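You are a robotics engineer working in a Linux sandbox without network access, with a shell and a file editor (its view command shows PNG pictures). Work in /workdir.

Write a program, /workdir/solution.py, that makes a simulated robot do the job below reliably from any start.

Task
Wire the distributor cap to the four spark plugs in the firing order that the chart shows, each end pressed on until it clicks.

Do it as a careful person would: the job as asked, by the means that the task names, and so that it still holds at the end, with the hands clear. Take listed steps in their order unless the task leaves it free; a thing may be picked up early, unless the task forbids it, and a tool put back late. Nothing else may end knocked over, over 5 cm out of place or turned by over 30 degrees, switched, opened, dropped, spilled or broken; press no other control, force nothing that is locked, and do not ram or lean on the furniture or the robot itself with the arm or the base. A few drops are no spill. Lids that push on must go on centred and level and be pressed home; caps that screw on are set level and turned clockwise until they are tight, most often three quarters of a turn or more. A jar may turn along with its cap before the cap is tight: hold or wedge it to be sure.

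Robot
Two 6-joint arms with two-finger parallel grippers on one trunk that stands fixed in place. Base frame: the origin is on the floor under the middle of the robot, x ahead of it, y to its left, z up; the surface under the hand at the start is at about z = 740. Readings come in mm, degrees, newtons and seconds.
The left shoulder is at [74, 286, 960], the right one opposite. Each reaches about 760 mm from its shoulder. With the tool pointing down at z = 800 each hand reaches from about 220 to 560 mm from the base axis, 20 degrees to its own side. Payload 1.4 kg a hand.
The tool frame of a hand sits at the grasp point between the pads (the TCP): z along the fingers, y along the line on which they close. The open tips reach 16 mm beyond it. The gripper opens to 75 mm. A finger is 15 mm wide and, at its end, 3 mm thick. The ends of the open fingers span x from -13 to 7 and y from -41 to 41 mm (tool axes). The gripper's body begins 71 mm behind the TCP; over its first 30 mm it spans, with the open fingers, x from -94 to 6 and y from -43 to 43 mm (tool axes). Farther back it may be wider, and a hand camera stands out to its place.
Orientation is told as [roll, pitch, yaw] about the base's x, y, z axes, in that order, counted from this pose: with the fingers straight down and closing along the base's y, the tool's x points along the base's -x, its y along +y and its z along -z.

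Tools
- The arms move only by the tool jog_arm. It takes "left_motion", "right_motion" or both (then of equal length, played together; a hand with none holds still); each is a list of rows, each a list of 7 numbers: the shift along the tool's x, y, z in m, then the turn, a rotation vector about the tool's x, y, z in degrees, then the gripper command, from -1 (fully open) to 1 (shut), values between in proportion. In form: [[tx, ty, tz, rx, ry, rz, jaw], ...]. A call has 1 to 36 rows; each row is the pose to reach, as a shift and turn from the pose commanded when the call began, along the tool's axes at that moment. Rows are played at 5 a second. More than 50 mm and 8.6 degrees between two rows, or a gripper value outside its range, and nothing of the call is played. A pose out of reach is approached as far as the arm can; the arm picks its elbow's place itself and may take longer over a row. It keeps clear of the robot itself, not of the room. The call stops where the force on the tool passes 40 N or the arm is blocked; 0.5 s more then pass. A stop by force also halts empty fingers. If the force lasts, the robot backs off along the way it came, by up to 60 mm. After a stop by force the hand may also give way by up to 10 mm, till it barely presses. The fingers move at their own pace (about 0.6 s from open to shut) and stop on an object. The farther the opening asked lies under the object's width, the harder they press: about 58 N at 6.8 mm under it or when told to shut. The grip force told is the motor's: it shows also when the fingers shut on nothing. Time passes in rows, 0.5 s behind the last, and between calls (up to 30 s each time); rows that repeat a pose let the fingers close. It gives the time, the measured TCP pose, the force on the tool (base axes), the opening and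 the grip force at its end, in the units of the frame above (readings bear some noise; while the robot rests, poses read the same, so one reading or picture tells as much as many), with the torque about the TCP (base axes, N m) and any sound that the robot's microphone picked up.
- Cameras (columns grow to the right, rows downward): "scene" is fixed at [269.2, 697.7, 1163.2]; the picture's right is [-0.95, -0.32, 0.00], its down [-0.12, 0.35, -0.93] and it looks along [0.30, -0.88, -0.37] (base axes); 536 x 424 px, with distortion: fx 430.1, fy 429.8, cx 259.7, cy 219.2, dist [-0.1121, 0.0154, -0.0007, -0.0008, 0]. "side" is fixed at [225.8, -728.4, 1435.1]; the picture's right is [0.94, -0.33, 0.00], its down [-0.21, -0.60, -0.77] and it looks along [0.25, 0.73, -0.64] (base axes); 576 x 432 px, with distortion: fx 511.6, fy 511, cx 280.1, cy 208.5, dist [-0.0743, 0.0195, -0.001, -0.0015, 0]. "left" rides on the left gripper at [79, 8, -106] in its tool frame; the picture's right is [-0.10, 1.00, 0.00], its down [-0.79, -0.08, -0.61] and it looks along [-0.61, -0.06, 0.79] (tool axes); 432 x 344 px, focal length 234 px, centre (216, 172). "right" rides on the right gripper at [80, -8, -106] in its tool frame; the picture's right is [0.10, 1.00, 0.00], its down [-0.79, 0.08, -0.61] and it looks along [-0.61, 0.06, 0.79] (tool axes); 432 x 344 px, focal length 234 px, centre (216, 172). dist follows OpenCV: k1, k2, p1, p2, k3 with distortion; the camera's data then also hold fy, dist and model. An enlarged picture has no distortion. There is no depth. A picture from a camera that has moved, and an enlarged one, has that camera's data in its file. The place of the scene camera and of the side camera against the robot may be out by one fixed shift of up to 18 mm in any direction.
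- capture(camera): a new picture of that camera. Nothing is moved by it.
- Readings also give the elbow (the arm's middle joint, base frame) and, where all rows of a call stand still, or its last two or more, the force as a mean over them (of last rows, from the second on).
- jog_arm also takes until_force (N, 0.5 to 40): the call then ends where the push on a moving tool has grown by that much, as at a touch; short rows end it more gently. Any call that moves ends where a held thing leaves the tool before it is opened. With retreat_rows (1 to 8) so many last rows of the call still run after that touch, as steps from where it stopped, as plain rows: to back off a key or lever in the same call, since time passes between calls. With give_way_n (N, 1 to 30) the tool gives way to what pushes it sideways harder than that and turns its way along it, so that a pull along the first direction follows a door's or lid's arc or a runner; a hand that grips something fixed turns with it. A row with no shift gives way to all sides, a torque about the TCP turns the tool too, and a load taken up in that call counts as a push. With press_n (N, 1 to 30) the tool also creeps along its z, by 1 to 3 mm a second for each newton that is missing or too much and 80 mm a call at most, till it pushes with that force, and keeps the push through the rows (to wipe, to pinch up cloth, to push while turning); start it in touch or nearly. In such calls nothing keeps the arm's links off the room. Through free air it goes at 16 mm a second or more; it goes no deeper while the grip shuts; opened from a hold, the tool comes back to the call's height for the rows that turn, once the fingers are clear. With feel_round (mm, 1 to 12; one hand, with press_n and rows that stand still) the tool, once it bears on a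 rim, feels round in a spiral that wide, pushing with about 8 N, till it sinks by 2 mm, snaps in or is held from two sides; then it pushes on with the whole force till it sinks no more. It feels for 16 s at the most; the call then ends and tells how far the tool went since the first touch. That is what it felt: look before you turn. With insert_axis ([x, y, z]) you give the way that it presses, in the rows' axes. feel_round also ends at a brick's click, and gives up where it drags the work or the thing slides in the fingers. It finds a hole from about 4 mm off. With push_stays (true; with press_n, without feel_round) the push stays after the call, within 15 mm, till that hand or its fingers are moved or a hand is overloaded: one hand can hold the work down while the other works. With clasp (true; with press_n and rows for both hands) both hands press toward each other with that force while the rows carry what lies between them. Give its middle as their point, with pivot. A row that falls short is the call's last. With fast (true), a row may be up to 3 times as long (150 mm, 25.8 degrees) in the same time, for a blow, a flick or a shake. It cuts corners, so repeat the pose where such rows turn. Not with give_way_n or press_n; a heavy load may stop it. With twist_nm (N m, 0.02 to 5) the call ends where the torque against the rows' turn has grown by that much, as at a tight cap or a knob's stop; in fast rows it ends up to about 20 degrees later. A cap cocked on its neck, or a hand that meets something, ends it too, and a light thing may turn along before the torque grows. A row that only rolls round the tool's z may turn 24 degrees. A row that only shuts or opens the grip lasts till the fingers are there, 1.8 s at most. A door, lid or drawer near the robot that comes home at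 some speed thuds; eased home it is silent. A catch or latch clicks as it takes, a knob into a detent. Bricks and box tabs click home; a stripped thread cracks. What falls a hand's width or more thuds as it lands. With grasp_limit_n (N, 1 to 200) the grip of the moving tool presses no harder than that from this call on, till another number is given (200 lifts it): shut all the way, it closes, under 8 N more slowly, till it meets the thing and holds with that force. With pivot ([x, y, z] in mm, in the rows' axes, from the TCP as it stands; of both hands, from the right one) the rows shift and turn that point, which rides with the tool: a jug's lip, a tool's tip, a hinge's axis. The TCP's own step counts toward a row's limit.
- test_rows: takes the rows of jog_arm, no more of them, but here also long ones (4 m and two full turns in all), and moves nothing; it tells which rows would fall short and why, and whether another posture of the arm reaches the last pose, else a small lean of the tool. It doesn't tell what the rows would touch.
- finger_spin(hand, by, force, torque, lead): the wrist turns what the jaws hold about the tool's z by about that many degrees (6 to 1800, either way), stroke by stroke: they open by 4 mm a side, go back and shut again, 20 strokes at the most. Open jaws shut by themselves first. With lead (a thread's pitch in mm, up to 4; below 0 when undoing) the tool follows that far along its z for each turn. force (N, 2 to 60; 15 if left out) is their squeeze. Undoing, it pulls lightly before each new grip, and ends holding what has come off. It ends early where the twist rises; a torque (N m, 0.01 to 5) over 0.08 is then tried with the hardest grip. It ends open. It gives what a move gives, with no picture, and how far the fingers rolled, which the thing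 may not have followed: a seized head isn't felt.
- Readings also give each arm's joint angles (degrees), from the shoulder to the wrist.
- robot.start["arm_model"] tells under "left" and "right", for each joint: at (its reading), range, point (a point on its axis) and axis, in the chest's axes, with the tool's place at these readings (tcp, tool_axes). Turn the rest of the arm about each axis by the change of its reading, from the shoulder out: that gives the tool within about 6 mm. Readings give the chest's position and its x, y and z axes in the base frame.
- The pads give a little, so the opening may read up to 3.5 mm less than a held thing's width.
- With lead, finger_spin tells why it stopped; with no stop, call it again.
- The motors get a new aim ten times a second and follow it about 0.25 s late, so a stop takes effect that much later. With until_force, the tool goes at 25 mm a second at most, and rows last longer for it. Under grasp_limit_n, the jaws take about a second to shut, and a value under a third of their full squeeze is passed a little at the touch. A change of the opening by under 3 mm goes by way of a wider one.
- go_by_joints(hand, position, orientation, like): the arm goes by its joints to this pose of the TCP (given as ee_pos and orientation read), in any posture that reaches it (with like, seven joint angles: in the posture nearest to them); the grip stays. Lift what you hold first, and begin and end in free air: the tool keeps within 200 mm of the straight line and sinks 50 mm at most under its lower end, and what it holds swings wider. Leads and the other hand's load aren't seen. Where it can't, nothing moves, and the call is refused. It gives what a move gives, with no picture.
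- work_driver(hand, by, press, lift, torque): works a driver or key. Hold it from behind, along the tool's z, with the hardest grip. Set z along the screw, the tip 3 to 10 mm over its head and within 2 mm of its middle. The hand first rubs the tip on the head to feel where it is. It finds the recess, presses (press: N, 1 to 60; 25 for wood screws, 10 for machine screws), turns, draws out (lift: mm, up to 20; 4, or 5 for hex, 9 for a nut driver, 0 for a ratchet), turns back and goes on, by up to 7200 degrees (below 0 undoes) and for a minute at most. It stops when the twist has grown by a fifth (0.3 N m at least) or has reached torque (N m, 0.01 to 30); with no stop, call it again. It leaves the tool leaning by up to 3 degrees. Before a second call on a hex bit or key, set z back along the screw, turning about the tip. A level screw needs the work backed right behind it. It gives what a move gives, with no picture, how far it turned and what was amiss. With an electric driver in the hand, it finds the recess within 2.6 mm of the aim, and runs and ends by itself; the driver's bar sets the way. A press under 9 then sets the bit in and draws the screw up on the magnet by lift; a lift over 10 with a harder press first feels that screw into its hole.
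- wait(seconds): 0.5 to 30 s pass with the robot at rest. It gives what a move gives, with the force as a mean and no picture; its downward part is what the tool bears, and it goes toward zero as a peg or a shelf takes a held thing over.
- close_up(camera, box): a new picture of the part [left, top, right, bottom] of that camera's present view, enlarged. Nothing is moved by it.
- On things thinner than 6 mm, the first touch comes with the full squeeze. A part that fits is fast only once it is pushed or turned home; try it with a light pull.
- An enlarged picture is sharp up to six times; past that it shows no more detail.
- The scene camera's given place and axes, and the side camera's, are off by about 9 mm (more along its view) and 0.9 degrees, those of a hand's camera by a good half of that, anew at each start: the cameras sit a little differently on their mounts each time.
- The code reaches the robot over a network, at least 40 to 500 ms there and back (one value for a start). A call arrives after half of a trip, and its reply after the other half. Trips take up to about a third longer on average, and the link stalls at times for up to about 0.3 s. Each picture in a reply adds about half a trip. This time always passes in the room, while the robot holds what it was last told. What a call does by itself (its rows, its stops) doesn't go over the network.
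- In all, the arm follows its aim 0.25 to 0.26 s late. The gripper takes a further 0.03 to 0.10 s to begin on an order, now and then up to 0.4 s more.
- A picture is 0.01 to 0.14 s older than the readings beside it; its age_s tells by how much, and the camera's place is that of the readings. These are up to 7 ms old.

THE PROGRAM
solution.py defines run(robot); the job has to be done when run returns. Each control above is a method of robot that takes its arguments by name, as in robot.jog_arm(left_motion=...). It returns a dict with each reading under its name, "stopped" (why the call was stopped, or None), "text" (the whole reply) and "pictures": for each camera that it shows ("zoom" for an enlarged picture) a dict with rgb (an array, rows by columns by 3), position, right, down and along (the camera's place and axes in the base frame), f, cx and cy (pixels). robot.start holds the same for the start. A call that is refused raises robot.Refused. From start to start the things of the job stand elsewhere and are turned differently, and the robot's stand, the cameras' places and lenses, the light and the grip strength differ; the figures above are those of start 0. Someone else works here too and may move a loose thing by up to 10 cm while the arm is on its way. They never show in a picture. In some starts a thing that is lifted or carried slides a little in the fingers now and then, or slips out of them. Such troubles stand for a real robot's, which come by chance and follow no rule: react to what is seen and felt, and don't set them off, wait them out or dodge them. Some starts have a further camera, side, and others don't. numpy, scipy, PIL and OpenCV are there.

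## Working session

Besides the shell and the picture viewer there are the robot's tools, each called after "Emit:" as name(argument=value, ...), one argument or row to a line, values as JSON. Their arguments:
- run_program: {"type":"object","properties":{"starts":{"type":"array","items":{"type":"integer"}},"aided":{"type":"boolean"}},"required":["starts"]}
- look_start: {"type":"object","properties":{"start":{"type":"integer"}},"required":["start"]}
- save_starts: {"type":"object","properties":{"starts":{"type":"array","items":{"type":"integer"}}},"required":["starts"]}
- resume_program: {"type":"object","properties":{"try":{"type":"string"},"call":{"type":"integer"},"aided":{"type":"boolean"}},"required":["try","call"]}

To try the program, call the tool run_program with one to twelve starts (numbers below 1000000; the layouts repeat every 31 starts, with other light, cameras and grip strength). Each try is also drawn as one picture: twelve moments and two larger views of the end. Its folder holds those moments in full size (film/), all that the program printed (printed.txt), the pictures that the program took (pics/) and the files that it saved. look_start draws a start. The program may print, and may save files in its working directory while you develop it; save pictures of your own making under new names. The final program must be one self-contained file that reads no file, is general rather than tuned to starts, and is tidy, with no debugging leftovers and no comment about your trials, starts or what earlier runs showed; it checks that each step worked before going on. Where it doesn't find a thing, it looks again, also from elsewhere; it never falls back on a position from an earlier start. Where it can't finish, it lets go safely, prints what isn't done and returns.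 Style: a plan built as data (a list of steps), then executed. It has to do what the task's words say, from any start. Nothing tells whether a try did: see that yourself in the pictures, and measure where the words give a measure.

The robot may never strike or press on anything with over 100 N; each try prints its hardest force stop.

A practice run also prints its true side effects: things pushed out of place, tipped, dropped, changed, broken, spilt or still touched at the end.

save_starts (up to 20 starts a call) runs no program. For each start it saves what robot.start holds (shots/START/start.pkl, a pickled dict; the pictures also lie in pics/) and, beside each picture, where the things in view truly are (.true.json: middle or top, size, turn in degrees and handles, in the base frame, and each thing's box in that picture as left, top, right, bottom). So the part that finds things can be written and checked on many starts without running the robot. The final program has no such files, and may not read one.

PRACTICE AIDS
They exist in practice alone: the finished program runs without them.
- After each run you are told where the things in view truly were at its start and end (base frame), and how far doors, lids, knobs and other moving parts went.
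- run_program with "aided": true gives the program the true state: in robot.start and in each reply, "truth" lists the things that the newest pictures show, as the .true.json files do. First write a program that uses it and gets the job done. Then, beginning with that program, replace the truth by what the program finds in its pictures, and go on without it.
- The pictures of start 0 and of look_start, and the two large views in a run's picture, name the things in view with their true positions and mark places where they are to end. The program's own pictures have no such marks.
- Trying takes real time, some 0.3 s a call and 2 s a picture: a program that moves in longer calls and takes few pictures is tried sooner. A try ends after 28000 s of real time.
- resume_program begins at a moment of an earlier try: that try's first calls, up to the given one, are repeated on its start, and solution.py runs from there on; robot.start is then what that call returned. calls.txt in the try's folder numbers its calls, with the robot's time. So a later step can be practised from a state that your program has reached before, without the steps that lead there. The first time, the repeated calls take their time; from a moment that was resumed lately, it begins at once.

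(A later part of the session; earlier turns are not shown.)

Emit:
run_program(
  starts=[267,268,269,270,271,272,273,274,275,276,277,278],
)

```text
start 267: the program ran to its end; ended at 528 s after 297 calls; force stops 0; side effects: none; picture: runs/036_start267/film.png
truly, at the start (base frame, mm): ignition lead middle [562.0, 240.0, 748.0]; black lead end middle [460.0, 247.0, 749.0], turned -80.0 degrees; orange lead end middle [466.0, 204.0, 749.0], turned -83.0 degrees; ignition lead middle [583.0, 198.0, 747.0]; black lead end middle [499.0, 142.0, 749.0], turned -44.0 degrees; orange lead end middle [516.0, 124.0, 749.0], turned -55.0 degrees; ignition lead middle [398.0, -229.0, 745.0]; black lead end middle [313.0, -171.0, 748.0], turned -110.0 degrees; orange lead end middle [296.0, -216.0, 749.0], turned -111.0 degrees; ignition lead middle [406.0, -351.0, 745.0]; black lead end middle [310.0, -314.0, 748.0], turned -98.0 degrees; orange lead end middle [304.0, -361.0, 749.0], turned -98.0 degrees
truly, at the end (base frame, mm): ignition lead middle [454.0, -45.0, 939.0]; black lead end middle [529.0, -88.0, 883.0], turned -167.0 degrees; orange lead end middle [418.0, 12.0, 824.0], turned -97.0 degrees; ignition lead middle [483.0, -71.0, 943.0]; black lead end middle [574.0, -88.0, 883.0], turned 97.0 degrees; orange lead end middle [418.0, -40.0, 824.0], turned -126.0 degrees; ignition lead middle [465.0, -85.0, 943.0]; black lead end middle [528.0, -42.0, 883.0], turned -105.0 degrees; orange lead end middle [417.0, -91.0, 824.0], turned -72.0 degrees; ignition lead middle [491.0, -104.0, 939.0]; black lead end middle [574.0, -43.0, 883.0], turned -112.0 degrees; orange lead end middle [418.0, -143.0, 824.0], turned -62.0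 degrees
All four leads are on.

start 268: the program ran to its end; ended at 381 s after 256 calls; force stops 0; side effects: none; picture: runs/036_start268/film.png
truly, at the start (base frame, mm): ignition lead middle [530.0, 253.0, 745.0]; black lead end middle [427.0, 260.0, 748.0], turned -80.0 degrees; orange lead end middle [435.0, 213.0, 749.0], turned -80.0 degrees; ignition lead middle [392.0, 131.0, 745.0]; black lead end middle [289.0, 125.0, 748.0], turned -73.0 degrees; orange lead end middle [304.0, 79.0, 749.0], turned -73.0 degrees; ignition lead middle [510.0, -316.0, 745.0]; black lead end middle [409.0, -295.0, 748.0], turned -88.0 degrees; orange lead end middle [411.0, -343.0, 749.0], turned -89.0 degrees; ignition lead middle [404.0, -365.0, 748.0]; black lead end middle [312.0, -326.0, 749.0], turned -102.0 degrees; orange lead end middle [301.0, -374.0, 749.0], turned -104.0 degrees
truly, at the end (base frame, mm): ignition lead middle [406.0, -36.0, 941.0]; black lead end middle [478.0, -87.0, 883.0], turned -165.0 degrees; orange lead end middle [368.0, 12.0, 824.0], turned -126.0 degrees; ignition lead middle [408.0, -76.0, 945.0]; black lead end middle [479.0, -42.0, 883.0], turned -161.0 degrees; orange lead end middle [368.0, -91.0, 824.0], turned -109.0 degrees; ignition lead middle [434.0, -61.0, 941.0]; black lead end middle [524.0, -88.0, 883.0], turned 0.0 degrees; orange lead end middle [369.0, -39.0, 824.0], turned 40.0 degrees; ignition lead middle [437.0, -94.0, 938.0]; black lead end middle [524.0, -43.0, 883.0], turned -87.0 degrees; orange lead end middle [368.0, -142.0, 824.0], turned -22.0 degrees
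All four leads are on.

start 269: the program ran to its end; ended at 485 s after 285 calls; force stops 0; side effects: none; picture: runs/036_start269/film.png
truly, at the start (base frame, mm): ignition lead middle [349.0, 42.0, 748.0]; black lead end middle [259.0, 81.0, 749.0], turned -108.0 degrees; orange lead end middle [244.0, 35.0, 749.0], turned -108.0 degrees; ignition lead middle [452.0, 24.0, 745.0]; black lead end middle [354.0, 57.0, 749.0], turned -95.0 degrees; orange lead end middle [351.0, 9.0, 749.0], turned -95.0 degrees; ignition lead middle [541.0, -366.0, 745.0]; black lead end middle [443.0, -335.0, 748.0], turned -94.0 degrees; orange lead end middle [440.0, -382.0, 749.0], turned -95.0 degrees; ignition lead middle [402.0, -403.0, 745.0]; black lead end middle [298.0, -382.0, 748.0], turned -68.0 degrees; orange lead end middle [317.0, -426.0, 749.0], turned -67.0 degrees
truly, at the end (base frame, mm): ignition lead middle [415.0, -157.0, 938.0]; black lead end middle [479.0, -188.0, 883.0], turned 45.0 degrees; orange lead end middle [368.0, -89.0, 824.0], turned -118.0 degrees; ignition lead middle [404.0, -174.0, 944.0]; black lead end middle [478.0, -142.0, 883.0], turned -159.0 degrees; orange lead end middle [367.0, -191.0, 824.0], turned -80.0 degrees; ignition lead middle [430.0, -157.0, 940.0]; black lead end middle [524.0, -188.0, 883.0], turned -9.0 degrees; orange lead end middle [368.0, -139.0, 824.0], turned 49.0 degrees; ignition lead middle [451.0, -225.0, 921.0]; black lead end middle [524.0, -143.0, 883.0], turned -81.0 degrees; orange lead end middle [368.0, -243.0, 824.0], turned -41.0 degrees
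share 1: there is no room to take the hanging end
All four leads are on.

start 270: the program ran to its end; ended at 611 s after 341 calls; force stops 0; side effects: none; picture: runs/036_start270/film.png
truly, at the start (base frame, mm): ignition lead middle [449.0, 232.0, 745.0]; black lead end middle [349.0, 255.0, 748.0], turned -89.0 degrees; orange lead end middle [350.0, 207.0, 749.0], turned -89.0 degrees; ignition lead middle [372.0, 156.0, 745.0]; black lead end middle [274.0, 126.0, 748.0], turned -59.0 degrees; orange lead end middle [299.0, 85.0, 749.0], turned -59.0 degrees; ignition lead middle [347.0, -166.0, 783.0]; black lead end middle [279.0, -98.0, 749.0], turned -95.0 degrees; orange lead end middle [275.0, -145.0, 749.0], turned -95.0 degrees; ignition lead middle [408.0, -309.0, 745.0]; black lead end middle [305.0, -319.0, 748.0], turned -71.0 degrees; orange lead end middle [321.0, -364.0, 749.0], turned -71.0 degrees
truly, at the end (base frame, mm): ignition lead middle [440.0, -71.0, 944.0]; black lead end middle [524.0, -88.0, 883.0], turned 65.0 degrees; orange lead end middle [369.0, -40.0, 824.0], turned -113.0 degrees; ignition lead middle [443.0, -108.0, 940.0]; black lead end middle [524.0, -43.0, 883.0], turned -172.0 degrees; orange lead end middle [368.0, -143.0, 824.0], turned -110.0 degrees; ignition lead middle [461.0, 9.0, 904.0]; black lead end middle [479.0, -87.0, 883.0], turned 101.0 degrees; orange lead end middle [369.0, 14.0, 824.0], turned 19.0 degrees; ignition lead middle [420.0, -91.0, 941.0]; black lead end middle [478.0, -43.0, 883.0], turned -100.0 degrees; orange lead end middle [367.0, -91.0, 824.0], turned -41.0 degrees
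pick_up 1: the arm would meet the other arm
share 1: the hanging black end was not seen
share 1: the hanging black end was not seen
All four leads are on.

start 271: the program ran to its end; ended at 608 s after 326 calls; force stops 0; side effects: none; picture: runs/036_start271/film.png
truly, at the start (base frame, mm): ignition lead middle [434.0, 147.0, 745.0]; black lead end middle [333.0, 127.0, 748.0], turned -65.0 degrees; orange lead end middle [354.0, 84.0, 749.0], turned -66.0 degrees; ignition lead middle [377.0, -29.0, 760.0]; black lead end middle [288.0, -26.0, 749.0], turned -92.0 degrees; orange lead end middle [286.0, -74.0, 749.0], turned -91.0 degrees; ignition lead middle [349.0, -377.0, 745.0]; black lead end middle [269.0, -317.0, 748.0], turned -117.0 degrees; orange lead end middle [247.0, -359.0, 749.0], turned -118.0 degrees; ignition lead middle [516.0, -447.0, 745.0]; black lead end middle [415.0, -427.0, 748.0], turned -87.0 degrees; orange lead end middle [417.0, -475.0, 749.0], turned -88.0 degrees
truly, at the end (base frame, mm): ignition lead middle [405.0, -136.0, 942.0]; black lead end middle [478.0, -187.0, 883.0], turned 176.0 degrees; orange lead end middle [368.0, -88.0, 824.0], turned -118.0 degrees; ignition lead middle [437.0, -184.0, 935.0]; black lead end middle [523.0, -143.0, 883.0], turned -159.0 degrees; orange lead end middle [369.0, -242.0, 824.0], turned -168.0 degrees; ignition lead middle [425.0, -186.0, 937.0]; black lead end middle [479.0, -142.0, 883.0], turned -85.0 degrees; orange lead end middle [369.0, -191.0, 824.0], turned -42.0 degrees; ignition lead middle [433.0, -163.0, 940.0]; black lead end middle [524.0, -188.0, 883.0], turned -10.0 degrees; orange lead end middle [368.0, -139.0, 824.0],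 turned 39.0 degrees
line_up 4 black: the black end sits badly between the fingers
All four leads are on.

start 272: the program ran to its end; ended at 617 s after 374 calls; force stops 0; side effects: none; picture: runs/036_start272/film.png
truly, at the start (base frame, mm): ignition lead middle [424.0, 272.0, 745.0]; black lead end middle [328.0, 233.0, 748.0], turned -54.0 degrees; orange lead end middle [357.0, 194.0, 749.0], turned -54.0 degrees; ignition lead middle [413.0, 55.0, 770.0]; black lead end middle [329.0, 101.0, 750.0], turned -108.0 degrees; orange lead end middle [317.0, 49.0, 749.0], turned -109.0 degrees; ignition lead middle [428.0, -313.0, 745.0]; black lead end middle [348.0, -248.0, 748.0], turned -115.0 degrees; orange lead end middle [327.0, -291.0, 749.0], turned -116.0 degrees; ignition lead middle [596.0, -286.0, 745.0]; black lead end middle [495.0, -308.0, 750.0], turned -63.0 degrees; orange lead end middle [518.0, -354.0, 749.0], turned -63.0 degrees
truly, at the end (base frame, mm): ignition lead middle [488.0, -105.0, 940.0]; black lead end middle [574.0, -43.0, 883.0], turned -150.0 degrees; orange lead end middle [419.0, -142.0, 824.0], turned -129.0 degrees; ignition lead middle [506.0, -10.0, 901.0]; black lead end middle [529.0, -89.0, 883.0], turned -155.0 degrees; orange lead end middle [418.0, 13.0, 824.0], turned 99.0 degrees; ignition lead middle [463.0, -77.0, 945.0]; black lead end middle [528.0, -42.0, 883.0], turned -125.0 degrees; orange lead end middle [417.0, -91.0, 824.0], turned -73.0 degrees; ignition lead middle [490.0, -53.0, 941.0]; black lead end middle [574.0, -88.0, 883.0], turned -3.0 degrees; orange lead end middle [419.0, -39.0, 824.0], turned 46.0 degrees
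pick_up 1: stopped in row 1 (left hand): the held thing left the tool; the commanded pose is now the measured one
enter 3 black: the black end did not go home on its post
All four leads are on.

start 273: the program ran to its end; ended at 444 s after 283 calls; force stops 0; side effects: none; picture: runs/036_start273/film.png
truly, at the start (base frame, mm): ignition lead middle [506.0, 142.0, 745.0]; black lead end middle [409.0, 176.0, 748.0], turned -96.0 degrees; orange lead end middle [404.0, 128.0, 749.0], turned -96.0 degrees; ignition lead middle [358.0, -32.0, 771.0]; black lead end middle [291.0, 41.0, 749.0], turned -119.0 degrees; orange lead end middle [268.0, -2.0, 749.0], turned -121.0 degrees; ignition lead middle [371.0, -264.0, 745.0]; black lead end middle [264.0, -262.0, 748.0], turned -63.0 degrees; orange lead end middle [286.0, -304.0, 749.0], turned -63.0 degrees; ignition lead middle [474.0, -372.0, 745.0]; black lead end middle [372.0, -385.0, 748.0], turned -69.0 degrees; orange lead end middle [389.0, -430.0, 749.0], turned -70.0 degrees
truly, at the end (base frame, mm): ignition lead middle [434.0, -118.0, 943.0]; black lead end middle [524.0, -138.0, 883.0], turned -146.0 degrees; orange lead end middle [368.0, -89.0, 824.0], turned -131.0 degrees; ignition lead middle [441.0, -66.0, 917.0]; black lead end middle [478.0, -137.0, 883.0], turned 59.0 degrees; orange lead end middle [367.0, -37.0, 824.0], turned 44.0 degrees; ignition lead middle [449.0, -170.0, 929.0]; black lead end middle [525.0, -92.0, 883.0], turned -115.0 degrees; orange lead end middle [367.0, -193.0, 824.0], turned -36.0 degrees; ignition lead middle [422.0, -137.0, 942.0]; black lead end middle [479.0, -92.0, 883.0], turned -107.0 degrees; orange lead end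 middle [368.0, -141.0, 824.0], turned -37.0 degrees
All four leads are on.

start 274: the program ran to its end; ended at 524 s after 260 calls; force stops 0; side effects: none; picture: runs/036_start274/film.png
truly, at the start (base frame, mm): ignition lead middle [420.0, 96.0, 752.0]; black lead end middle [325.0, 136.0, 749.0], turned -99.0 degrees; orange lead end middle [318.0, 89.0, 749.0], turned -100.0 degrees; ignition lead middle [530.0, 168.0, 745.0]; black lead end middle [429.0, 145.0, 748.0], turned -64.0 degrees; orange lead end middle [451.0, 102.0, 749.0], turned -64.0 degrees; ignition lead middle [567.0, -275.0, 747.0]; black lead end middle [474.0, -228.0, 748.0], turned -99.0 degrees; orange lead end middle [462.0, -298.0, 750.0], turned -91.0 degrees; ignition lead middle [499.0, -284.0, 745.0]; black lead end middle [397.0, -301.0, 749.0], turned -67.0 degrees; orange lead end middle [418.0, -345.0, 749.0], turned -67.0 degrees
truly, at the end (base frame, mm): ignition lead middle [456.0, -36.0, 941.0]; black lead end middle [528.0, -87.0, 883.0], turned -145.0 degrees; orange lead end middle [418.0, 12.0, 824.0], turned -109.0 degrees; ignition lead middle [490.0, -73.0, 943.0]; black lead end middle [574.0, -88.0, 883.0], turned 71.0 degrees; orange lead end middle [419.0, -40.0, 824.0], turned -112.0 degrees; ignition lead middle [499.0, -109.0, 937.0]; black lead end middle [574.0, -43.0, 883.0], turned -127.0 degrees; orange lead end middle [418.0, -143.0, 824.0], turned -28.0 degrees; ignition lead middle [472.0, -94.0, 940.0]; black lead end middle [529.0, -43.0, 883.0], turned -64.0 degrees; orange lead end middle [418.0, -91.0, 824.0], turned -71.0 degrees
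All four leads are on.

start 275: the program ran to its end; ended at 580 s after 281 calls; force stops 0; side effects: none; picture: runs/036_start275/film.png
truly, at the start (base frame, mm): ignition lead middle [425.0, 105.0, 755.0]; black lead end middle [325.0, 118.0, 748.0], turned -83.0 degrees; orange lead end middle [330.0, 69.0, 750.0], turned -85.0 degrees; ignition lead middle [521.0, 107.0, 745.0]; black lead end middle [421.0, 134.0, 748.0], turned -92.0 degrees; orange lead end middle [420.0, 86.0, 749.0], turned -92.0 degrees; ignition lead middle [491.0, -226.0, 745.0]; black lead end middle [387.0, -223.0, 748.0], turned -77.0 degrees; orange lead end middle [398.0, -269.0, 749.0], turned -77.0 degrees; ignition lead middle [411.0, -332.0, 745.0]; black lead end middle [323.0, -279.0, 748.0], turned -107.0 degrees; orange lead end middle [309.0, -325.0, 749.0], turned -107.0 degrees
truly, at the end (base frame, mm): ignition lead middle [450.0, -48.0, 939.0]; black lead end middle [529.0, -88.0, 883.0], turned 75.0 degrees; orange lead end middle [418.0, 12.0, 824.0], turned -96.0 degrees; ignition lead middle [484.0, -69.0, 943.0]; black lead end middle [574.0, -88.0, 883.0], turned -129.0 degrees; orange lead end middle [419.0, -40.0, 824.0], turned -113.0 degrees; ignition lead middle [491.0, -107.0, 938.0]; black lead end middle [574.0, -43.0, 883.0], turned -112.0 degrees; orange lead end middle [418.0, -143.0, 824.0], turned -63.0 degrees; ignition lead middle [464.0, -83.0, 943.0]; black lead end middle [528.0, -42.0, 883.0], turned -104.0 degrees; orange lead end middle [417.0, -91.0, 824.0], turned -70.0 degrees
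All four leads are on.

start 276: the program ran to its end; ended at 435 s after 267 calls; force stops 0; side effects: none; picture: runs/036_start276/film.png
truly, at the start (base frame, mm): ignition lead middle [528.0, 194.0, 745.0]; black lead end middle [431.0, 228.0, 748.0], turned -96.0 degrees; orange lead end middle [427.0, 180.0, 749.0], turned -96.0 degrees; ignition lead middle [462.0, 133.0, 745.0]; black lead end middle [359.0, 137.0, 748.0], turned -79.0 degrees; orange lead end middle [369.0, 90.0, 749.0], turned -79.0 degrees; ignition lead middle [402.0, -142.0, 777.0]; black lead end middle [308.0, -155.0, 748.0], turned -67.0 degrees; orange lead end middle [326.0, -199.0, 749.0], turned -68.0 degrees; ignition lead middle [461.0, -266.0, 745.0]; black lead end middle [357.0, -267.0, 748.0], turned -75.0 degrees; orange lead end middle [373.0, -319.0, 749.0], turned -73.0 degrees
truly, at the end (base frame, mm): ignition lead middle [484.0, -67.0, 942.0]; black lead end middle [574.0, -88.0, 883.0], turned -149.0 degrees; orange lead end middle [417.0, -39.0, 824.0], turned -111.0 degrees; ignition lead middle [454.0, -41.0, 940.0]; black lead end middle [528.0, -88.0, 883.0], turned -162.0 degrees; orange lead end middle [418.0, 12.0, 824.0], turned -117.0 degrees; ignition lead middle [485.0, -97.0, 939.0]; black lead end middle [574.0, -43.0, 883.0], turned -108.0 degrees; orange lead end middle [418.0, -142.0, 824.0], turned -50.0 degrees; ignition lead middle [465.0, -84.0, 943.0]; black lead end middle [529.0, -42.0, 883.0], turned -108.0 degrees; orange lead end middle [418.0, -91.0, 824.0], turned -71.0 degrees
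All four leads are on.

start 277: the program ran to its end; ended at 557 s after 305 calls; force stops 0; side effects: none; picture: runs/036_start277/film.png
truly, at the start (base frame, mm): ignition lead middle [389.0, 82.0, 745.0]; black lead end middle [303.0, 138.0, 748.0], turned -109.0 degrees; orange lead end middle [287.0, 92.0, 749.0], turned -109.0 degrees; ignition lead middle [374.0, -12.0, 745.0]; black lead end middle [278.0, 15.0, 748.0], turned -98.0 degrees; orange lead end middle [271.0, -32.0, 749.0], turned -98.0 degrees; ignition lead middle [364.0, -298.0, 754.0]; black lead end middle [274.0, -244.0, 749.0], turned -87.0 degrees; orange lead end middle [277.0, -292.0, 749.0], turned -88.0 degrees; ignition lead middle [416.0, -383.0, 745.0]; black lead end middle [313.0, -386.0, 748.0], turned -75.0 degrees; orange lead end middle [326.0, -432.0, 749.0], turned -75.0 degrees
truly, at the end (base frame, mm): ignition lead middle [410.0, -133.0, 943.0]; black lead end middle [478.0, -187.0, 883.0], turned -167.0 degrees; orange lead end middle [368.0, -88.0, 824.0], turned -116.0 degrees; ignition lead middle [442.0, -212.0, 936.0]; black lead end middle [524.0, -143.0, 883.0], turned -154.0 degrees; orange lead end middle [367.0, -243.0, 824.0], turned -102.0 degrees; ignition lead middle [411.0, -174.0, 935.0]; black lead end middle [478.0, -142.0, 883.0], turned -5.0 degrees; orange lead end middle [367.0, -191.0, 824.0], turned 164.0 degrees; ignition lead middle [439.0, -155.0, 938.0]; black lead end middle [525.0, -188.0, 883.0], turned -10.0 degrees; orange lead end middle [369.0, -139.0, 824.0], turned 25.0 degrees
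share 3: there is no room to take the hanging end
All four leads are on.

start 278: the program ran to its end; ended at 584 s after 293 calls; force stops 0; side effects: none; picture: runs/036_start278/film.png
truly, at the start (base frame, mm): ignition lead middle [521.0, 224.0, 745.0]; black lead end middle [424.0, 257.0, 748.0], turned -95.0 degrees; orange lead end middle [420.0, 209.0, 749.0], turned -95.0 degrees; ignition lead middle [387.0, 68.0, 752.0]; black lead end middle [295.0, 40.0, 749.0], turned -69.0 degrees; orange lead end middle [312.0, -6.0, 749.0], turned -69.0 degrees; ignition lead middle [367.0, -177.0, 751.0]; black lead end middle [307.0, -90.0, 748.0], turned -110.0 degrees; orange lead end middle [291.0, -135.0, 749.0], turned -109.0 degrees; ignition lead middle [444.0, -271.0, 745.0]; black lead end middle [348.0, -307.0, 748.0], turned -56.0 degrees; orange lead end middle [375.0, -346.0, 749.0], turned -56.0 degrees
truly, at the end (base frame, mm): ignition lead middle [485.0, -70.0, 943.0]; black lead end middle [574.0, -88.0, 883.0], turned -146.0 degrees; orange lead end middle [418.0, -40.0, 824.0], turned -113.0 degrees; ignition lead middle [468.0, -25.0, 943.0]; black lead end middle [528.0, -88.0, 883.0], turned -167.0 degrees; orange lead end middle [417.0, 13.0, 824.0], turned 153.0 degrees; ignition lead middle [496.0, -121.0, 927.0]; black lead end middle [575.0, -43.0, 883.0], turned -117.0 degrees; orange lead end middle [418.0, -143.0, 824.0], turned -79.0 degrees; ignition lead middle [470.0, -85.0, 943.0]; black lead end middle [529.0, -42.0, 883.0], turned -104.0 degrees; orange lead end middle [417.0, -91.0, 824.0], turned -70.0 degrees
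All four leads are on.
```

View /workdir/runs/036_start272/film.png

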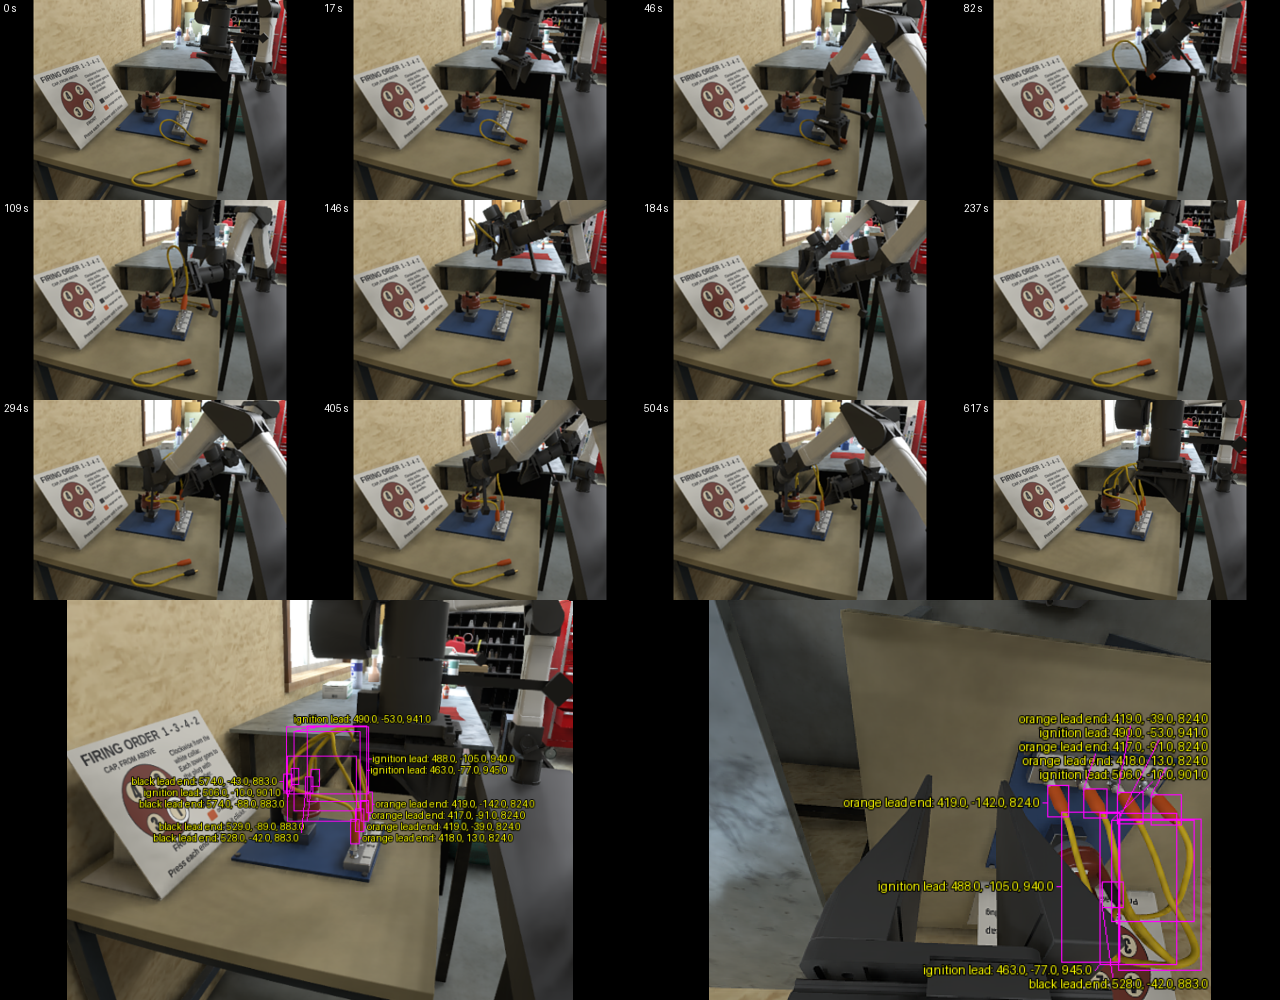

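```bash
cd /workdir; ls runs/036_start272 runs/036_start272/film; cat runs/036_start272/printed.txt; sed -n 1,70p runs/036_start272/calls.txt | cut -c1-170
```

```text
runs/036_start272:
calls.txt
film
film.png
pics
printed.txt
solution.py

runs/036_start272/film:
00_0s.png
01_17s.png
02_46s.png
03_82s.png
04_109s.png
05_146s.png
06_184s.png
07_237s.png
08_294s.png
09_405s.png
10_504s.png
11_617s.png
pick_up 1: stopped in row 1 (left hand): the held thing left the tool; the commanded pose is now the measured one
enter 3 black: the black end did not go home on its post
All four leads are on.
1 0.2 s capture
2 0.5 s capture
3 1.1 s capture
4 1.5 s capture
5 4.2 s jog_arm
6 5.9 s jog_arm
7 6.1 s capture
8 8.6 s jog_arm
9 8.8 s capture
10 11.3 s jog_arm
11 11.5 s capture
12 14.4 s jog_arm
13 17.0 s jog_arm
14 17.2 s capture
15 19.5 s jog_arm
16 19.7 s capture
17 22.3 s jog_arm
18 22.5 s capture
19 25.8 s jog_arm
20 27.8 s jog_arm
21 28.0 s capture
22 28.8 s capture
23 31.0 s jog_arm
24 31.2 s capture
25 32.3 s capture
26 39.8 s jog_arm
27 39.9 s capture
28 41.7 s jog_arm
29 42.8 s jog_arm
30 43.0 s close_up
31 44.3 s jog_arm
32 45.6 s jog_arm
33 46.7 s jog_arm
34 48.4 s jog_arm
35 49.3 s jog_arm
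36 50.6 s jog_arm
37 52.2 s jog_arm
38 53.5 s jog_arm
39 55.4 s jog_arm
40 57.4 s jog_arm
41 57.5 s capture
42 58.4 s capture
43 60.9 s jog_arm
44 61.1 s capture
45 62.4 s capture
46 70.3 s jog_arm
47 70.5 s capture
48 72.2 s jog_arm
49 73.3 s jog_arm
50 73.7 s close_up
51 75.0 s jog_arm
52 76.3 s jog_arm
53 77.4 s jog_arm
54 79.1 s jog_arm
55 82.0 s jog_arm
56 86.2 s jog_arm
57 90.3 s jog_arm
58 92.2 s wait
59 92.4 s capture
60 92.7 s capture
61 98.0 s jog_arm
62 98.2 s close_up
63 100.8 s jog_arm
64 101.0 s close_up
65 103.7 s jog_arm
66 103.9 s close_up
67 105.5 s jog_arm
68 106.9 s jog_arm
69 108.4 s jog_arm
70 109.5 s jog_arm
```

Emit:
run_program(
  starts=[255,256,257,258,259,260,261,262,263,264,265,266],
)

```text
start 255: the program ran to its end; ended at 411 s after 262 calls; force stops 0; side effects: none; picture: runs/037_start255/film.png
truly, at the start (base frame, mm): ignition lead middle [333.0, 204.0, 745.0]; black lead end middle [237.0, 243.0, 748.0], turned -99.0 degrees; orange lead end middle [230.0, 196.0, 749.0], turned -99.0 degrees; ignition lead middle [433.0, 100.0, 745.0]; black lead end middle [342.0, 137.0, 748.0], turned -104.0 degrees; orange lead end middle [333.0, 119.0, 749.0], turned -117.0 degrees; ignition lead middle [437.0, -304.0, 751.0]; black lead end middle [404.0, -201.0, 755.0], turned -146.0 degrees; orange lead end middle [332.0, -267.0, 749.0], turned -124.0 degrees; ignition lead middle [428.0, -321.0, 747.0]; black lead end middle [326.0, -308.0, 753.0], turned -82.0 degrees; orange lead end middle [334.0, -370.0, 749.0], turned -76.0 degrees
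truly, at the end (base frame, mm): ignition lead middle [385.0, -73.0, 942.0]; black lead end middle [475.0, -88.0, 883.0], turned -149.0 degrees; orange lead end middle [318.0, -40.0, 824.0], turned -137.0 degrees; ignition lead middle [360.0, -35.0, 943.0]; black lead end middle [428.0, -88.0, 883.0], turned -163.0 degrees; orange lead end middle [318.0, 12.0, 824.0], turned -157.0 degrees; ignition lead middle [397.0, -108.0, 936.0]; black lead end middle [474.0, -43.0, 883.0], turned -113.0 degrees; orange lead end middle [318.0, -143.0, 824.0], turned -21.0 degrees; ignition lead middle [375.0, -85.0, 940.0]; black lead end middle [429.0, -42.0, 883.0], turned -92.0 degrees; orange lead end middle [318.0, -91.0, 824.0], turned -23.0 degrees
All four leads are on.

start 256: the program ran to its end; ended at 570 s after 319 calls; force stops 0; side effects: none; picture: runs/037_start256/film.png
truly, at the start (base frame, mm): ignition lead middle [480.0, 133.0, 745.0]; black lead end middle [384.0, 169.0, 748.0], turned -97.0 degrees; orange lead end middle [378.0, 121.0, 749.0], turned -97.0 degrees; ignition lead middle [420.0, -35.0, 751.0]; black lead end middle [322.0, -15.0, 749.0], turned -94.0 degrees; orange lead end middle [319.0, -63.0, 749.0], turned -93.0 degrees; ignition lead middle [562.0, -389.0, 745.0]; black lead end middle [473.0, -337.0, 748.0], turned -107.0 degrees; orange lead end middle [460.0, -382.0, 749.0], turned -107.0 degrees; ignition lead middle [439.0, -331.0, 753.0]; black lead end middle [342.0, -358.0, 749.0], turned -62.0 degrees; orange lead end middle [364.0, -400.0, 749.0], turned -62.0 degrees
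truly, at the end (base frame, mm): ignition lead middle [479.0, -170.0, 943.0]; black lead end middle [574.0, -188.0, 883.0], turned 62.0 degrees; orange lead end middle [418.0, -140.0, 824.0], turned -115.0 degrees; ignition lead middle [463.0, -126.0, 943.0]; black lead end middle [528.0, -188.0, 883.0], turned 170.0 degrees; orange lead end middle [417.0, -87.0, 824.0], turned 142.0 degrees; ignition lead middle [487.0, -202.0, 939.0]; black lead end middle [574.0, -143.0, 883.0], turned -85.0 degrees; orange lead end middle [418.0, -243.0, 824.0], turned -74.0 degrees; ignition lead middle [467.0, -174.0, 942.0]; black lead end middle [529.0, -142.0, 883.0], turned -78.0 degrees; orange lead end middle [418.0, -191.0, 824.0], turned -60.0 degrees
line_up 4 orange: the orange end sits badly between the fingers
All four leads are on.

start 257: the program ran to its end; ended at 461 s after 278 calls; force stops 0; side effects: none; picture: runs/037_start257/film.png
truly, at the start (base frame, mm): ignition lead middle [358.0, 189.0, 745.0]; black lead end middle [282.0, 249.0, 748.0], turned -125.0 degrees; orange lead end middle [255.0, 209.0, 749.0], turned -125.0 degrees; ignition lead middle [488.0, 109.0, 745.0]; black lead end middle [390.0, 142.0, 748.0], turned -95.0 degrees; orange lead end middle [386.0, 94.0, 749.0], turned -95.0 degrees; ignition lead middle [448.0, -232.0, 745.0]; black lead end middle [345.0, -235.0, 748.0], turned -75.0 degrees; orange lead end middle [359.0, -280.0, 749.0], turned -75.0 degrees; ignition lead middle [396.0, -302.0, 745.0]; black lead end middle [291.0, -319.0, 748.0], turned -58.0 degrees; orange lead end middle [317.0, -357.0, 749.0], turned -58.0 degrees
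truly, at the end (base frame, mm): ignition lead middle [365.0, -33.0, 945.0]; black lead end middle [428.0, -88.0, 883.0], turned -170.0 degrees; orange lead end middle [318.0, 12.0, 824.0], turned -151.0 degrees; ignition lead middle [383.0, -67.0, 942.0]; black lead end middle [475.0, -88.0, 883.0], turned -149.0 degrees; orange lead end middle [317.0, -39.0, 824.0], turned -140.0 degrees; ignition lead middle [391.0, -102.0, 938.0]; black lead end middle [474.0, -42.0, 883.0], turned -106.0 degrees; orange lead end middle [318.0, -143.0, 824.0], turned -25.0 degrees; ignition lead middle [380.0, -104.0, 932.0]; black lead end middle [428.0, -42.0, 884.0], turned -84.0 degrees; orange lead end middle [318.0, -92.0, 824.0], turned -22.0 degrees
share 2: the arm would meet the robot's body
All four leads are on.

start 258: the program ran to its end; ended at 526 s after 287 calls; force stops 0; side effects: none; picture: runs/037_start258/film.png
truly, at the start (base frame, mm): ignition lead middle [555.0, 240.0, 745.0]; black lead end middle [455.0, 267.0, 748.0], turned -92.0 degrees; orange lead end middle [454.0, 219.0, 749.0], turned -92.0 degrees; ignition lead middle [484.0, 173.0, 745.0]; black lead end middle [381.0, 148.0, 748.0], turned -56.0 degrees; orange lead end middle [408.0, 108.0, 749.0], turned -57.0 degrees; ignition lead middle [390.0, -203.0, 751.0]; black lead end middle [319.0, -124.0, 749.0], turned -115.0 degrees; orange lead end middle [299.0, -169.0, 749.0], turned -115.0 degrees; ignition lead middle [547.0, -346.0, 745.0]; black lead end middle [449.0, -315.0, 748.0], turned -94.0 degrees; orange lead end middle [446.0, -363.0, 749.0], turned -94.0 degrees
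truly, at the end (base frame, mm): ignition lead middle [483.0, -62.0, 943.0]; black lead end middle [575.0, -88.0, 883.0], turned -149.0 degrees; orange lead end middle [417.0, -39.0, 824.0], turned 147.0 degrees; ignition lead middle [455.0, -42.0, 939.0]; black lead end middle [529.0, -88.0, 883.0], turned -163.0 degrees; orange lead end middle [419.0, 12.0, 824.0], turned -115.0 degrees; ignition lead middle [492.0, -113.0, 934.0]; black lead end middle [574.0, -43.0, 883.0], turned -98.0 degrees; orange lead end middle [417.0, -143.0, 824.0], turned -58.0 degrees; ignition lead middle [464.0, -82.0, 944.0]; black lead end middle [528.0, -42.0, 883.0], turned -104.0 degrees; orange lead end middle [417.0, -91.0, 824.0], turned -69.0 degrees
line_up 2 orange: the orange end sits badly between the fingers
All four leads are on.

start 259: the program ran to its end; ended at 496 s after 274 calls; force stops 0; side effects: none; picture: runs/037_start259/film.png
truly, at the start (base frame, mm): ignition lead middle [298.0, 167.0, 745.0]; black lead end middle [209.0, 218.0, 748.0], turned -106.0 degrees; orange lead end middle [195.0, 172.0, 749.0], turned -107.0 degrees; ignition lead middle [416.0, 100.0, 746.0]; black lead end middle [332.0, 153.0, 749.0], turned -114.0 degrees; orange lead end middle [312.0, 109.0, 749.0], turned -115.0 degrees; ignition lead middle [348.0, -234.0, 745.0]; black lead end middle [244.0, -225.0, 749.0], turned -82.0 degrees; orange lead end middle [254.0, -272.0, 749.0], turned -82.0 degrees; ignition lead middle [446.0, -379.0, 745.0]; black lead end middle [372.0, -307.0, 748.0], turned -121.0 degrees; orange lead end middle [348.0, -348.0, 749.0], turned -121.0 degrees
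truly, at the end (base frame, mm): ignition lead middle [359.0, -24.0, 942.0]; black lead end middle [429.0, -88.0, 883.0], turned 14.0 degrees; orange lead end middle [319.0, 14.0, 824.0], turned -159.0 degrees; ignition lead middle [395.0, -117.0, 934.0]; black lead end middle [474.0, -43.0, 883.0], turned -180.0 degrees; orange lead end middle [317.0, -143.0, 824.0], turned -95.0 degrees; ignition lead middle [366.0, -84.0, 941.0]; black lead end middle [428.0, -42.0, 883.0], turned -91.0 degrees; orange lead end middle [318.0, -92.0, 824.0], turned -19.0 degrees; ignition lead middle [385.0, -63.0, 940.0]; black lead end middle [474.0, -88.0, 883.0], turned -2.0 degrees; orange lead end middle [318.0, -40.0, 824.0], turned 10.0 degrees
share 1: the hanging black end was not seen
All four leads are on.

start 260: the program ran to its end; ended at 782 s after 354 calls; force stops 0; side effects: none; picture: runs/037_start260/film.png
truly, at the start (base frame, mm): ignition lead middle [430.0, 209.0, 745.0]; black lead end middle [328.0, 222.0, 748.0], turned -84.0 degrees; orange lead end middle [333.0, 175.0, 749.0], turned -84.0 degrees; ignition lead middle [416.0, 107.0, 745.0]; black lead end middle [316.0, 95.0, 748.0], turned -70.0 degrees; orange lead end middle [323.0, 69.0, 749.0], turned -80.0 degrees; ignition lead middle [395.0, -168.0, 775.0]; black lead end middle [307.0, -130.0, 749.0], turned -67.0 degrees; orange lead end middle [325.0, -174.0, 749.0], turned -68.0 degrees; ignition lead middle [576.0, -367.0, 745.0]; black lead end middle [476.0, -341.0, 748.0], turned -91.0 degrees; orange lead end middle [476.0, -388.0, 749.0], turned -91.0 degrees
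truly, at the end (base frame, mm): ignition lead middle [454.0, -33.0, 941.0]; black lead end middle [528.0, -87.0, 883.0], turned -171.0 degrees; orange lead end middle [418.0, 12.0, 824.0], turned -118.0 degrees; ignition lead middle [481.0, -94.0, 939.0]; black lead end middle [574.0, -42.0, 883.0], turned -157.0 degrees; orange lead end middle [418.0, -143.0, 824.0], turned -124.0 degrees; ignition lead middle [479.0, -108.0, 918.0]; black lead end middle [529.0, -42.0, 883.0], turned -89.0 degrees; orange lead end middle [417.0, -91.0, 824.0], turned -32.0 degrees; ignition lead middle [485.0, -59.0, 941.0]; black lead end middle [574.0, -88.0, 883.0], turned 0.0 degrees; orange lead end middle [419.0, -39.0, 824.0], turned 51.0 degrees
share 3: there is no room to take the hanging end
share 3: the hanging orange end did not come between the fingers
share 3: stopped in row 1 (left hand): the arm was blocked (arm near the other arm); the commanded pose is now the measured one
share 3: there is no room to take the hanging end
carry 3: the arm would meet the other arm
All four leads are on.

start 261: the program ran to its end; ended at 511 s after 309 calls; force stops 0; side effects: none; picture: runs/037_start261/film.png
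truly, at the start (base frame, mm): ignition lead middle [436.0, 295.0, 743.0]; black lead end middle [340.0, 257.0, 749.0], turned -54.0 degrees; orange lead end middle [368.0, 218.0, 749.0], turned -55.0 degrees; ignition lead middle [385.0, 63.0, 750.0]; black lead end middle [303.0, 102.0, 749.0], turned -116.0 degrees; orange lead end middle [281.0, 59.0, 749.0], turned -115.0 degrees; ignition lead middle [388.0, -277.0, 745.0]; black lead end middle [305.0, -235.0, 748.0], turned -119.0 degrees; orange lead end middle [282.0, -277.0, 749.0], turned -118.0 degrees; ignition lead middle [516.0, -322.0, 745.0]; black lead end middle [413.0, -315.0, 748.0], turned -80.0 degrees; orange lead end middle [421.0, -362.0, 749.0], turned -81.0 degrees
truly, at the end (base frame, mm): ignition lead middle [437.0, -82.0, 939.0]; black lead end middle [524.0, -88.0, 883.0], turned 67.0 degrees; orange lead end middle [368.0, -40.0, 824.0], turned -117.0 degrees; ignition lead middle [425.0, -28.0, 937.0]; black lead end middle [478.0, -88.0, 883.0], turned -161.0 degrees; orange lead end middle [368.0, 12.0, 824.0], turned -163.0 degrees; ignition lead middle [420.0, -55.0, 944.0]; black lead end middle [478.0, -42.0, 883.0], turned -102.0 degrees; orange lead end middle [369.0, -90.0, 824.0], turned -41.0 degrees; ignition lead middle [447.0, -108.0, 937.0]; black lead end middle [524.0, -43.0, 883.0], turned -108.0 degrees; orange lead end middle [368.0, -143.0, 824.0], turned -39.0 degrees
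share 3: the left hand does not hold the black end
All four leads are on.

start 262: the program ran to its end; ended at 456 s after 271 calls; force stops 0; side effects: none; picture: runs/037_start262/film.png
truly, at the start (base frame, mm): ignition lead middle [371.0, 102.0, 745.0]; black lead end middle [269.0, 114.0, 748.0], turned -83.0 degrees; orange lead end middle [274.0, 66.0, 749.0], turned -83.0 degrees; ignition lead middle [456.0, 101.0, 747.0]; black lead end middle [365.0, 154.0, 748.0], turned -106.0 degrees; orange lead end middle [352.0, 94.0, 750.0], turned -100.0 degrees; ignition lead middle [444.0, -266.0, 745.0]; black lead end middle [351.0, -221.0, 748.0], turned -102.0 degrees; orange lead end middle [341.0, -268.0, 749.0], turned -103.0 degrees; ignition lead middle [559.0, -305.0, 745.0]; black lead end middle [461.0, -335.0, 748.0], turned -59.0 degrees; orange lead end middle [486.0, -376.0, 749.0], turned -60.0 degrees
truly, at the end (base frame, mm): ignition lead middle [442.0, -109.0, 939.0]; black lead end middle [524.0, -42.0, 883.0], turned -168.0 degrees; orange lead end middle [368.0, -143.0, 824.0], turned -89.0 degrees; ignition lead middle [437.0, -68.0, 942.0]; black lead end middle [524.0, -88.0, 883.0], turned -133.0 degrees; orange lead end middle [368.0, -39.0, 824.0], turned -124.0 degrees; ignition lead middle [416.0, -85.0, 942.0]; black lead end middle [478.0, -42.0, 883.0], turned -83.0 degrees; orange lead end middle [367.0, -91.0, 824.0], turned -38.0 degrees; ignition lead middle [411.0, -24.0, 938.0]; black lead end middle [479.0, -88.0, 883.0], turned -22.0 degrees; orange lead end middle [368.0, 13.0, 824.0], turned 41.0 degrees
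All four leads are on.

start 263: the program ran to its end; ended at 508 s after 298 calls; force stops 0; side effects: none; picture: runs/037_start263/film.png
truly, at the start (base frame, mm): ignition lead middle [346.0, 182.0, 753.0]; black lead end middle [275.0, 255.0, 749.0], turned -121.0 degrees; orange lead end middle [250.0, 214.0, 749.0], turned -122.0 degrees; ignition lead middle [451.0, 192.0, 745.0]; black lead end middle [355.0, 154.0, 748.0], turned -55.0 degrees; orange lead end middle [383.0, 115.0, 749.0], turned -55.0 degrees; ignition lead middle [301.0, -205.0, 748.0]; black lead end middle [201.0, -169.0, 748.0], turned -81.0 degrees; orange lead end middle [210.0, -216.0, 749.0], turned -80.0 degrees; ignition lead middle [357.0, -407.0, 745.0]; black lead end middle [279.0, -340.0, 749.0], turned -117.0 degrees; orange lead end middle [257.0, -384.0, 749.0], turned -117.0 degrees
truly, at the end (base frame, mm): ignition lead middle [364.0, -23.0, 944.0]; black lead end middle [428.0, -88.0, 883.0], turned -160.0 degrees; orange lead end middle [319.0, 13.0, 824.0], turned -164.0 degrees; ignition lead middle [365.0, -81.0, 946.0]; black lead end middle [429.0, -42.0, 883.0], turned -161.0 degrees; orange lead end middle [317.0, -91.0, 824.0], turned -100.0 degrees; ignition lead middle [396.0, -118.0, 928.0]; black lead end middle [475.0, -42.0, 883.0], turned -122.0 degrees; orange lead end middle [317.0, -142.0, 824.0], turned -46.0 degrees; ignition lead middle [392.0, -52.0, 940.0]; black lead end middle [474.0, -88.0, 883.0], turned 83.0 degrees; orange lead end middle [318.0, -39.0, 824.0], turned 18.0 degrees
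line_up 2 black: the black end sits badly between the fingers
share 2: the arm would meet the robot's body
All four leads are on.

start 264: the program ran to its end; ended at 729 s after 345 calls; force stops 0; side effects: none; picture: runs/037_start264/film.png
truly, at the start (base frame, mm): ignition lead middle [339.0, 121.0, 756.0]; black lead end middle [242.0, 151.0, 748.0], turned -92.0 degrees; orange lead end middle [240.0, 103.0, 749.0], turned -94.0 degrees; ignition lead middle [428.0, 97.0, 745.0]; black lead end middle [349.0, 152.0, 748.0], turned -122.0 degrees; orange lead end middle [324.0, 111.0, 749.0], turned -122.0 degrees; ignition lead middle [361.0, -210.0, 754.0]; black lead end middle [283.0, -140.0, 749.0], turned -106.0 degrees; orange lead end middle [271.0, -186.0, 749.0], turned -105.0 degrees; ignition lead middle [519.0, -304.0, 745.0]; black lead end middle [417.0, -294.0, 748.0], turned -82.0 degrees; orange lead end middle [424.0, -342.0, 749.0], turned -82.0 degrees
truly, at the end (base frame, mm): ignition lead middle [403.0, -41.0, 943.0]; black lead end middle [478.0, -88.0, 883.0], turned 68.0 degrees; orange lead end middle [369.0, 12.0, 824.0], turned -130.0 degrees; ignition lead middle [435.0, -71.0, 944.0]; black lead end middle [524.0, -88.0, 883.0], turned 166.0 degrees; orange lead end middle [368.0, -39.0, 824.0], turned 116.0 degrees; ignition lead middle [440.0, -113.0, 932.0]; black lead end middle [525.0, -43.0, 883.0], turned -128.0 degrees; orange lead end middle [368.0, -143.0, 824.0], turned -59.0 degrees; ignition lead middle [418.0, -84.0, 942.0]; black lead end middle [478.0, -42.0, 883.0], turned -91.0 degrees; orange lead end middle [368.0, -91.0, 824.0], turned -52.0 degrees
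line_up 2 orange: the orange end sits badly between the fingers
All four leads are on.

start 265: the program ran to its end; ended at 560 s after 319 calls; force stops 0; side effects: none; picture: runs/037_start265/film.png
truly, at the start (base frame, mm): ignition lead middle [484.0, 244.0, 745.0]; black lead end middle [381.0, 244.0, 748.0], turned -77.0 degrees; orange lead end middle [393.0, 198.0, 749.0], turned -77.0 degrees; ignition lead middle [600.0, 158.0, 745.0]; black lead end middle [497.0, 168.0, 748.0], turned -82.0 degrees; orange lead end middle [504.0, 121.0, 749.0], turned -82.0 degrees; ignition lead middle [417.0, -185.0, 758.0]; black lead end middle [316.0, -162.0, 749.0], turned -62.0 degrees; orange lead end middle [339.0, -204.0, 749.0], turned -62.0 degrees; ignition lead middle [475.0, -365.0, 745.0]; black lead end middle [380.0, -325.0, 748.0], turned -99.0 degrees; orange lead end middle [372.0, -372.0, 749.0], turned -100.0 degrees
truly, at the end (base frame, mm): ignition lead middle [455.0, -42.0, 941.0]; black lead end middle [528.0, -88.0, 883.0], turned -167.0 degrees; orange lead end middle [418.0, 12.0, 824.0], turned -117.0 degrees; ignition lead middle [485.0, -64.0, 943.0]; black lead end middle [575.0, -88.0, 883.0], turned -145.0 degrees; orange lead end middle [418.0, -39.0, 824.0], turned -169.0 degrees; ignition lead middle [499.0, -129.0, 918.0]; black lead end middle [574.0, -43.0, 883.0], turned -94.0 degrees; orange lead end middle [418.0, -142.0, 824.0], turned -58.0 degrees; ignition lead middle [466.0, -81.0, 944.0]; black lead end middle [529.0, -42.0, 883.0], turned -79.0 degrees; orange lead end middle [418.0, -91.0, 824.0], turned -71.0 degrees
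All four leads are on.

start 266: the program ran to its end; ended at 477 s after 294 calls; force stops 0; side effects: none; picture: runs/037_start266/film.png
truly, at the start (base frame, mm): ignition lead middle [396.0, 200.0, 745.0]; black lead end middle [301.0, 160.0, 748.0], turned -54.0 degrees; orange lead end middle [330.0, 122.0, 749.0], turned -54.0 degrees; ignition lead middle [609.0, 145.0, 745.0]; black lead end middle [507.0, 157.0, 748.0], turned -83.0 degrees; orange lead end middle [513.0, 109.0, 749.0], turned -83.0 degrees; ignition lead middle [426.0, -236.0, 745.0]; black lead end middle [322.0, -222.0, 749.0], turned -85.0 degrees; orange lead end middle [330.0, -269.0, 749.0], turned -85.0 degrees; ignition lead middle [416.0, -307.0, 745.0]; black lead end middle [314.0, -325.0, 748.0], turned -66.0 degrees; orange lead end middle [334.0, -369.0, 749.0], turned -67.0 degrees
truly, at the end (base frame, mm): ignition lead middle [486.0, -68.0, 943.0]; black lead end middle [575.0, -88.0, 883.0], turned -149.0 degrees; orange lead end middle [418.0, -40.0, 824.0], turned -113.0 degrees; ignition lead middle [456.0, -35.0, 943.0]; black lead end middle [528.0, -88.0, 883.0], turned -160.0 degrees; orange lead end middle [417.0, 12.0, 824.0], turned 176.0 degrees; ignition lead middle [493.0, -106.0, 939.0]; black lead end middle [574.0, -43.0, 883.0], turned -122.0 degrees; orange lead end middle [418.0, -143.0, 824.0], turned -55.0 degrees; ignition lead middle [466.0, -85.0, 943.0]; black lead end middle [529.0, -42.0, 883.0], turned -107.0 degrees; orange lead end middle [417.0, -91.0, 824.0], turned -70.0 degrees
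pick_up 3: stopped in row 1 (right hand): the held thing left the tool; the commanded pose is now the measured one
All four leads are on.
```

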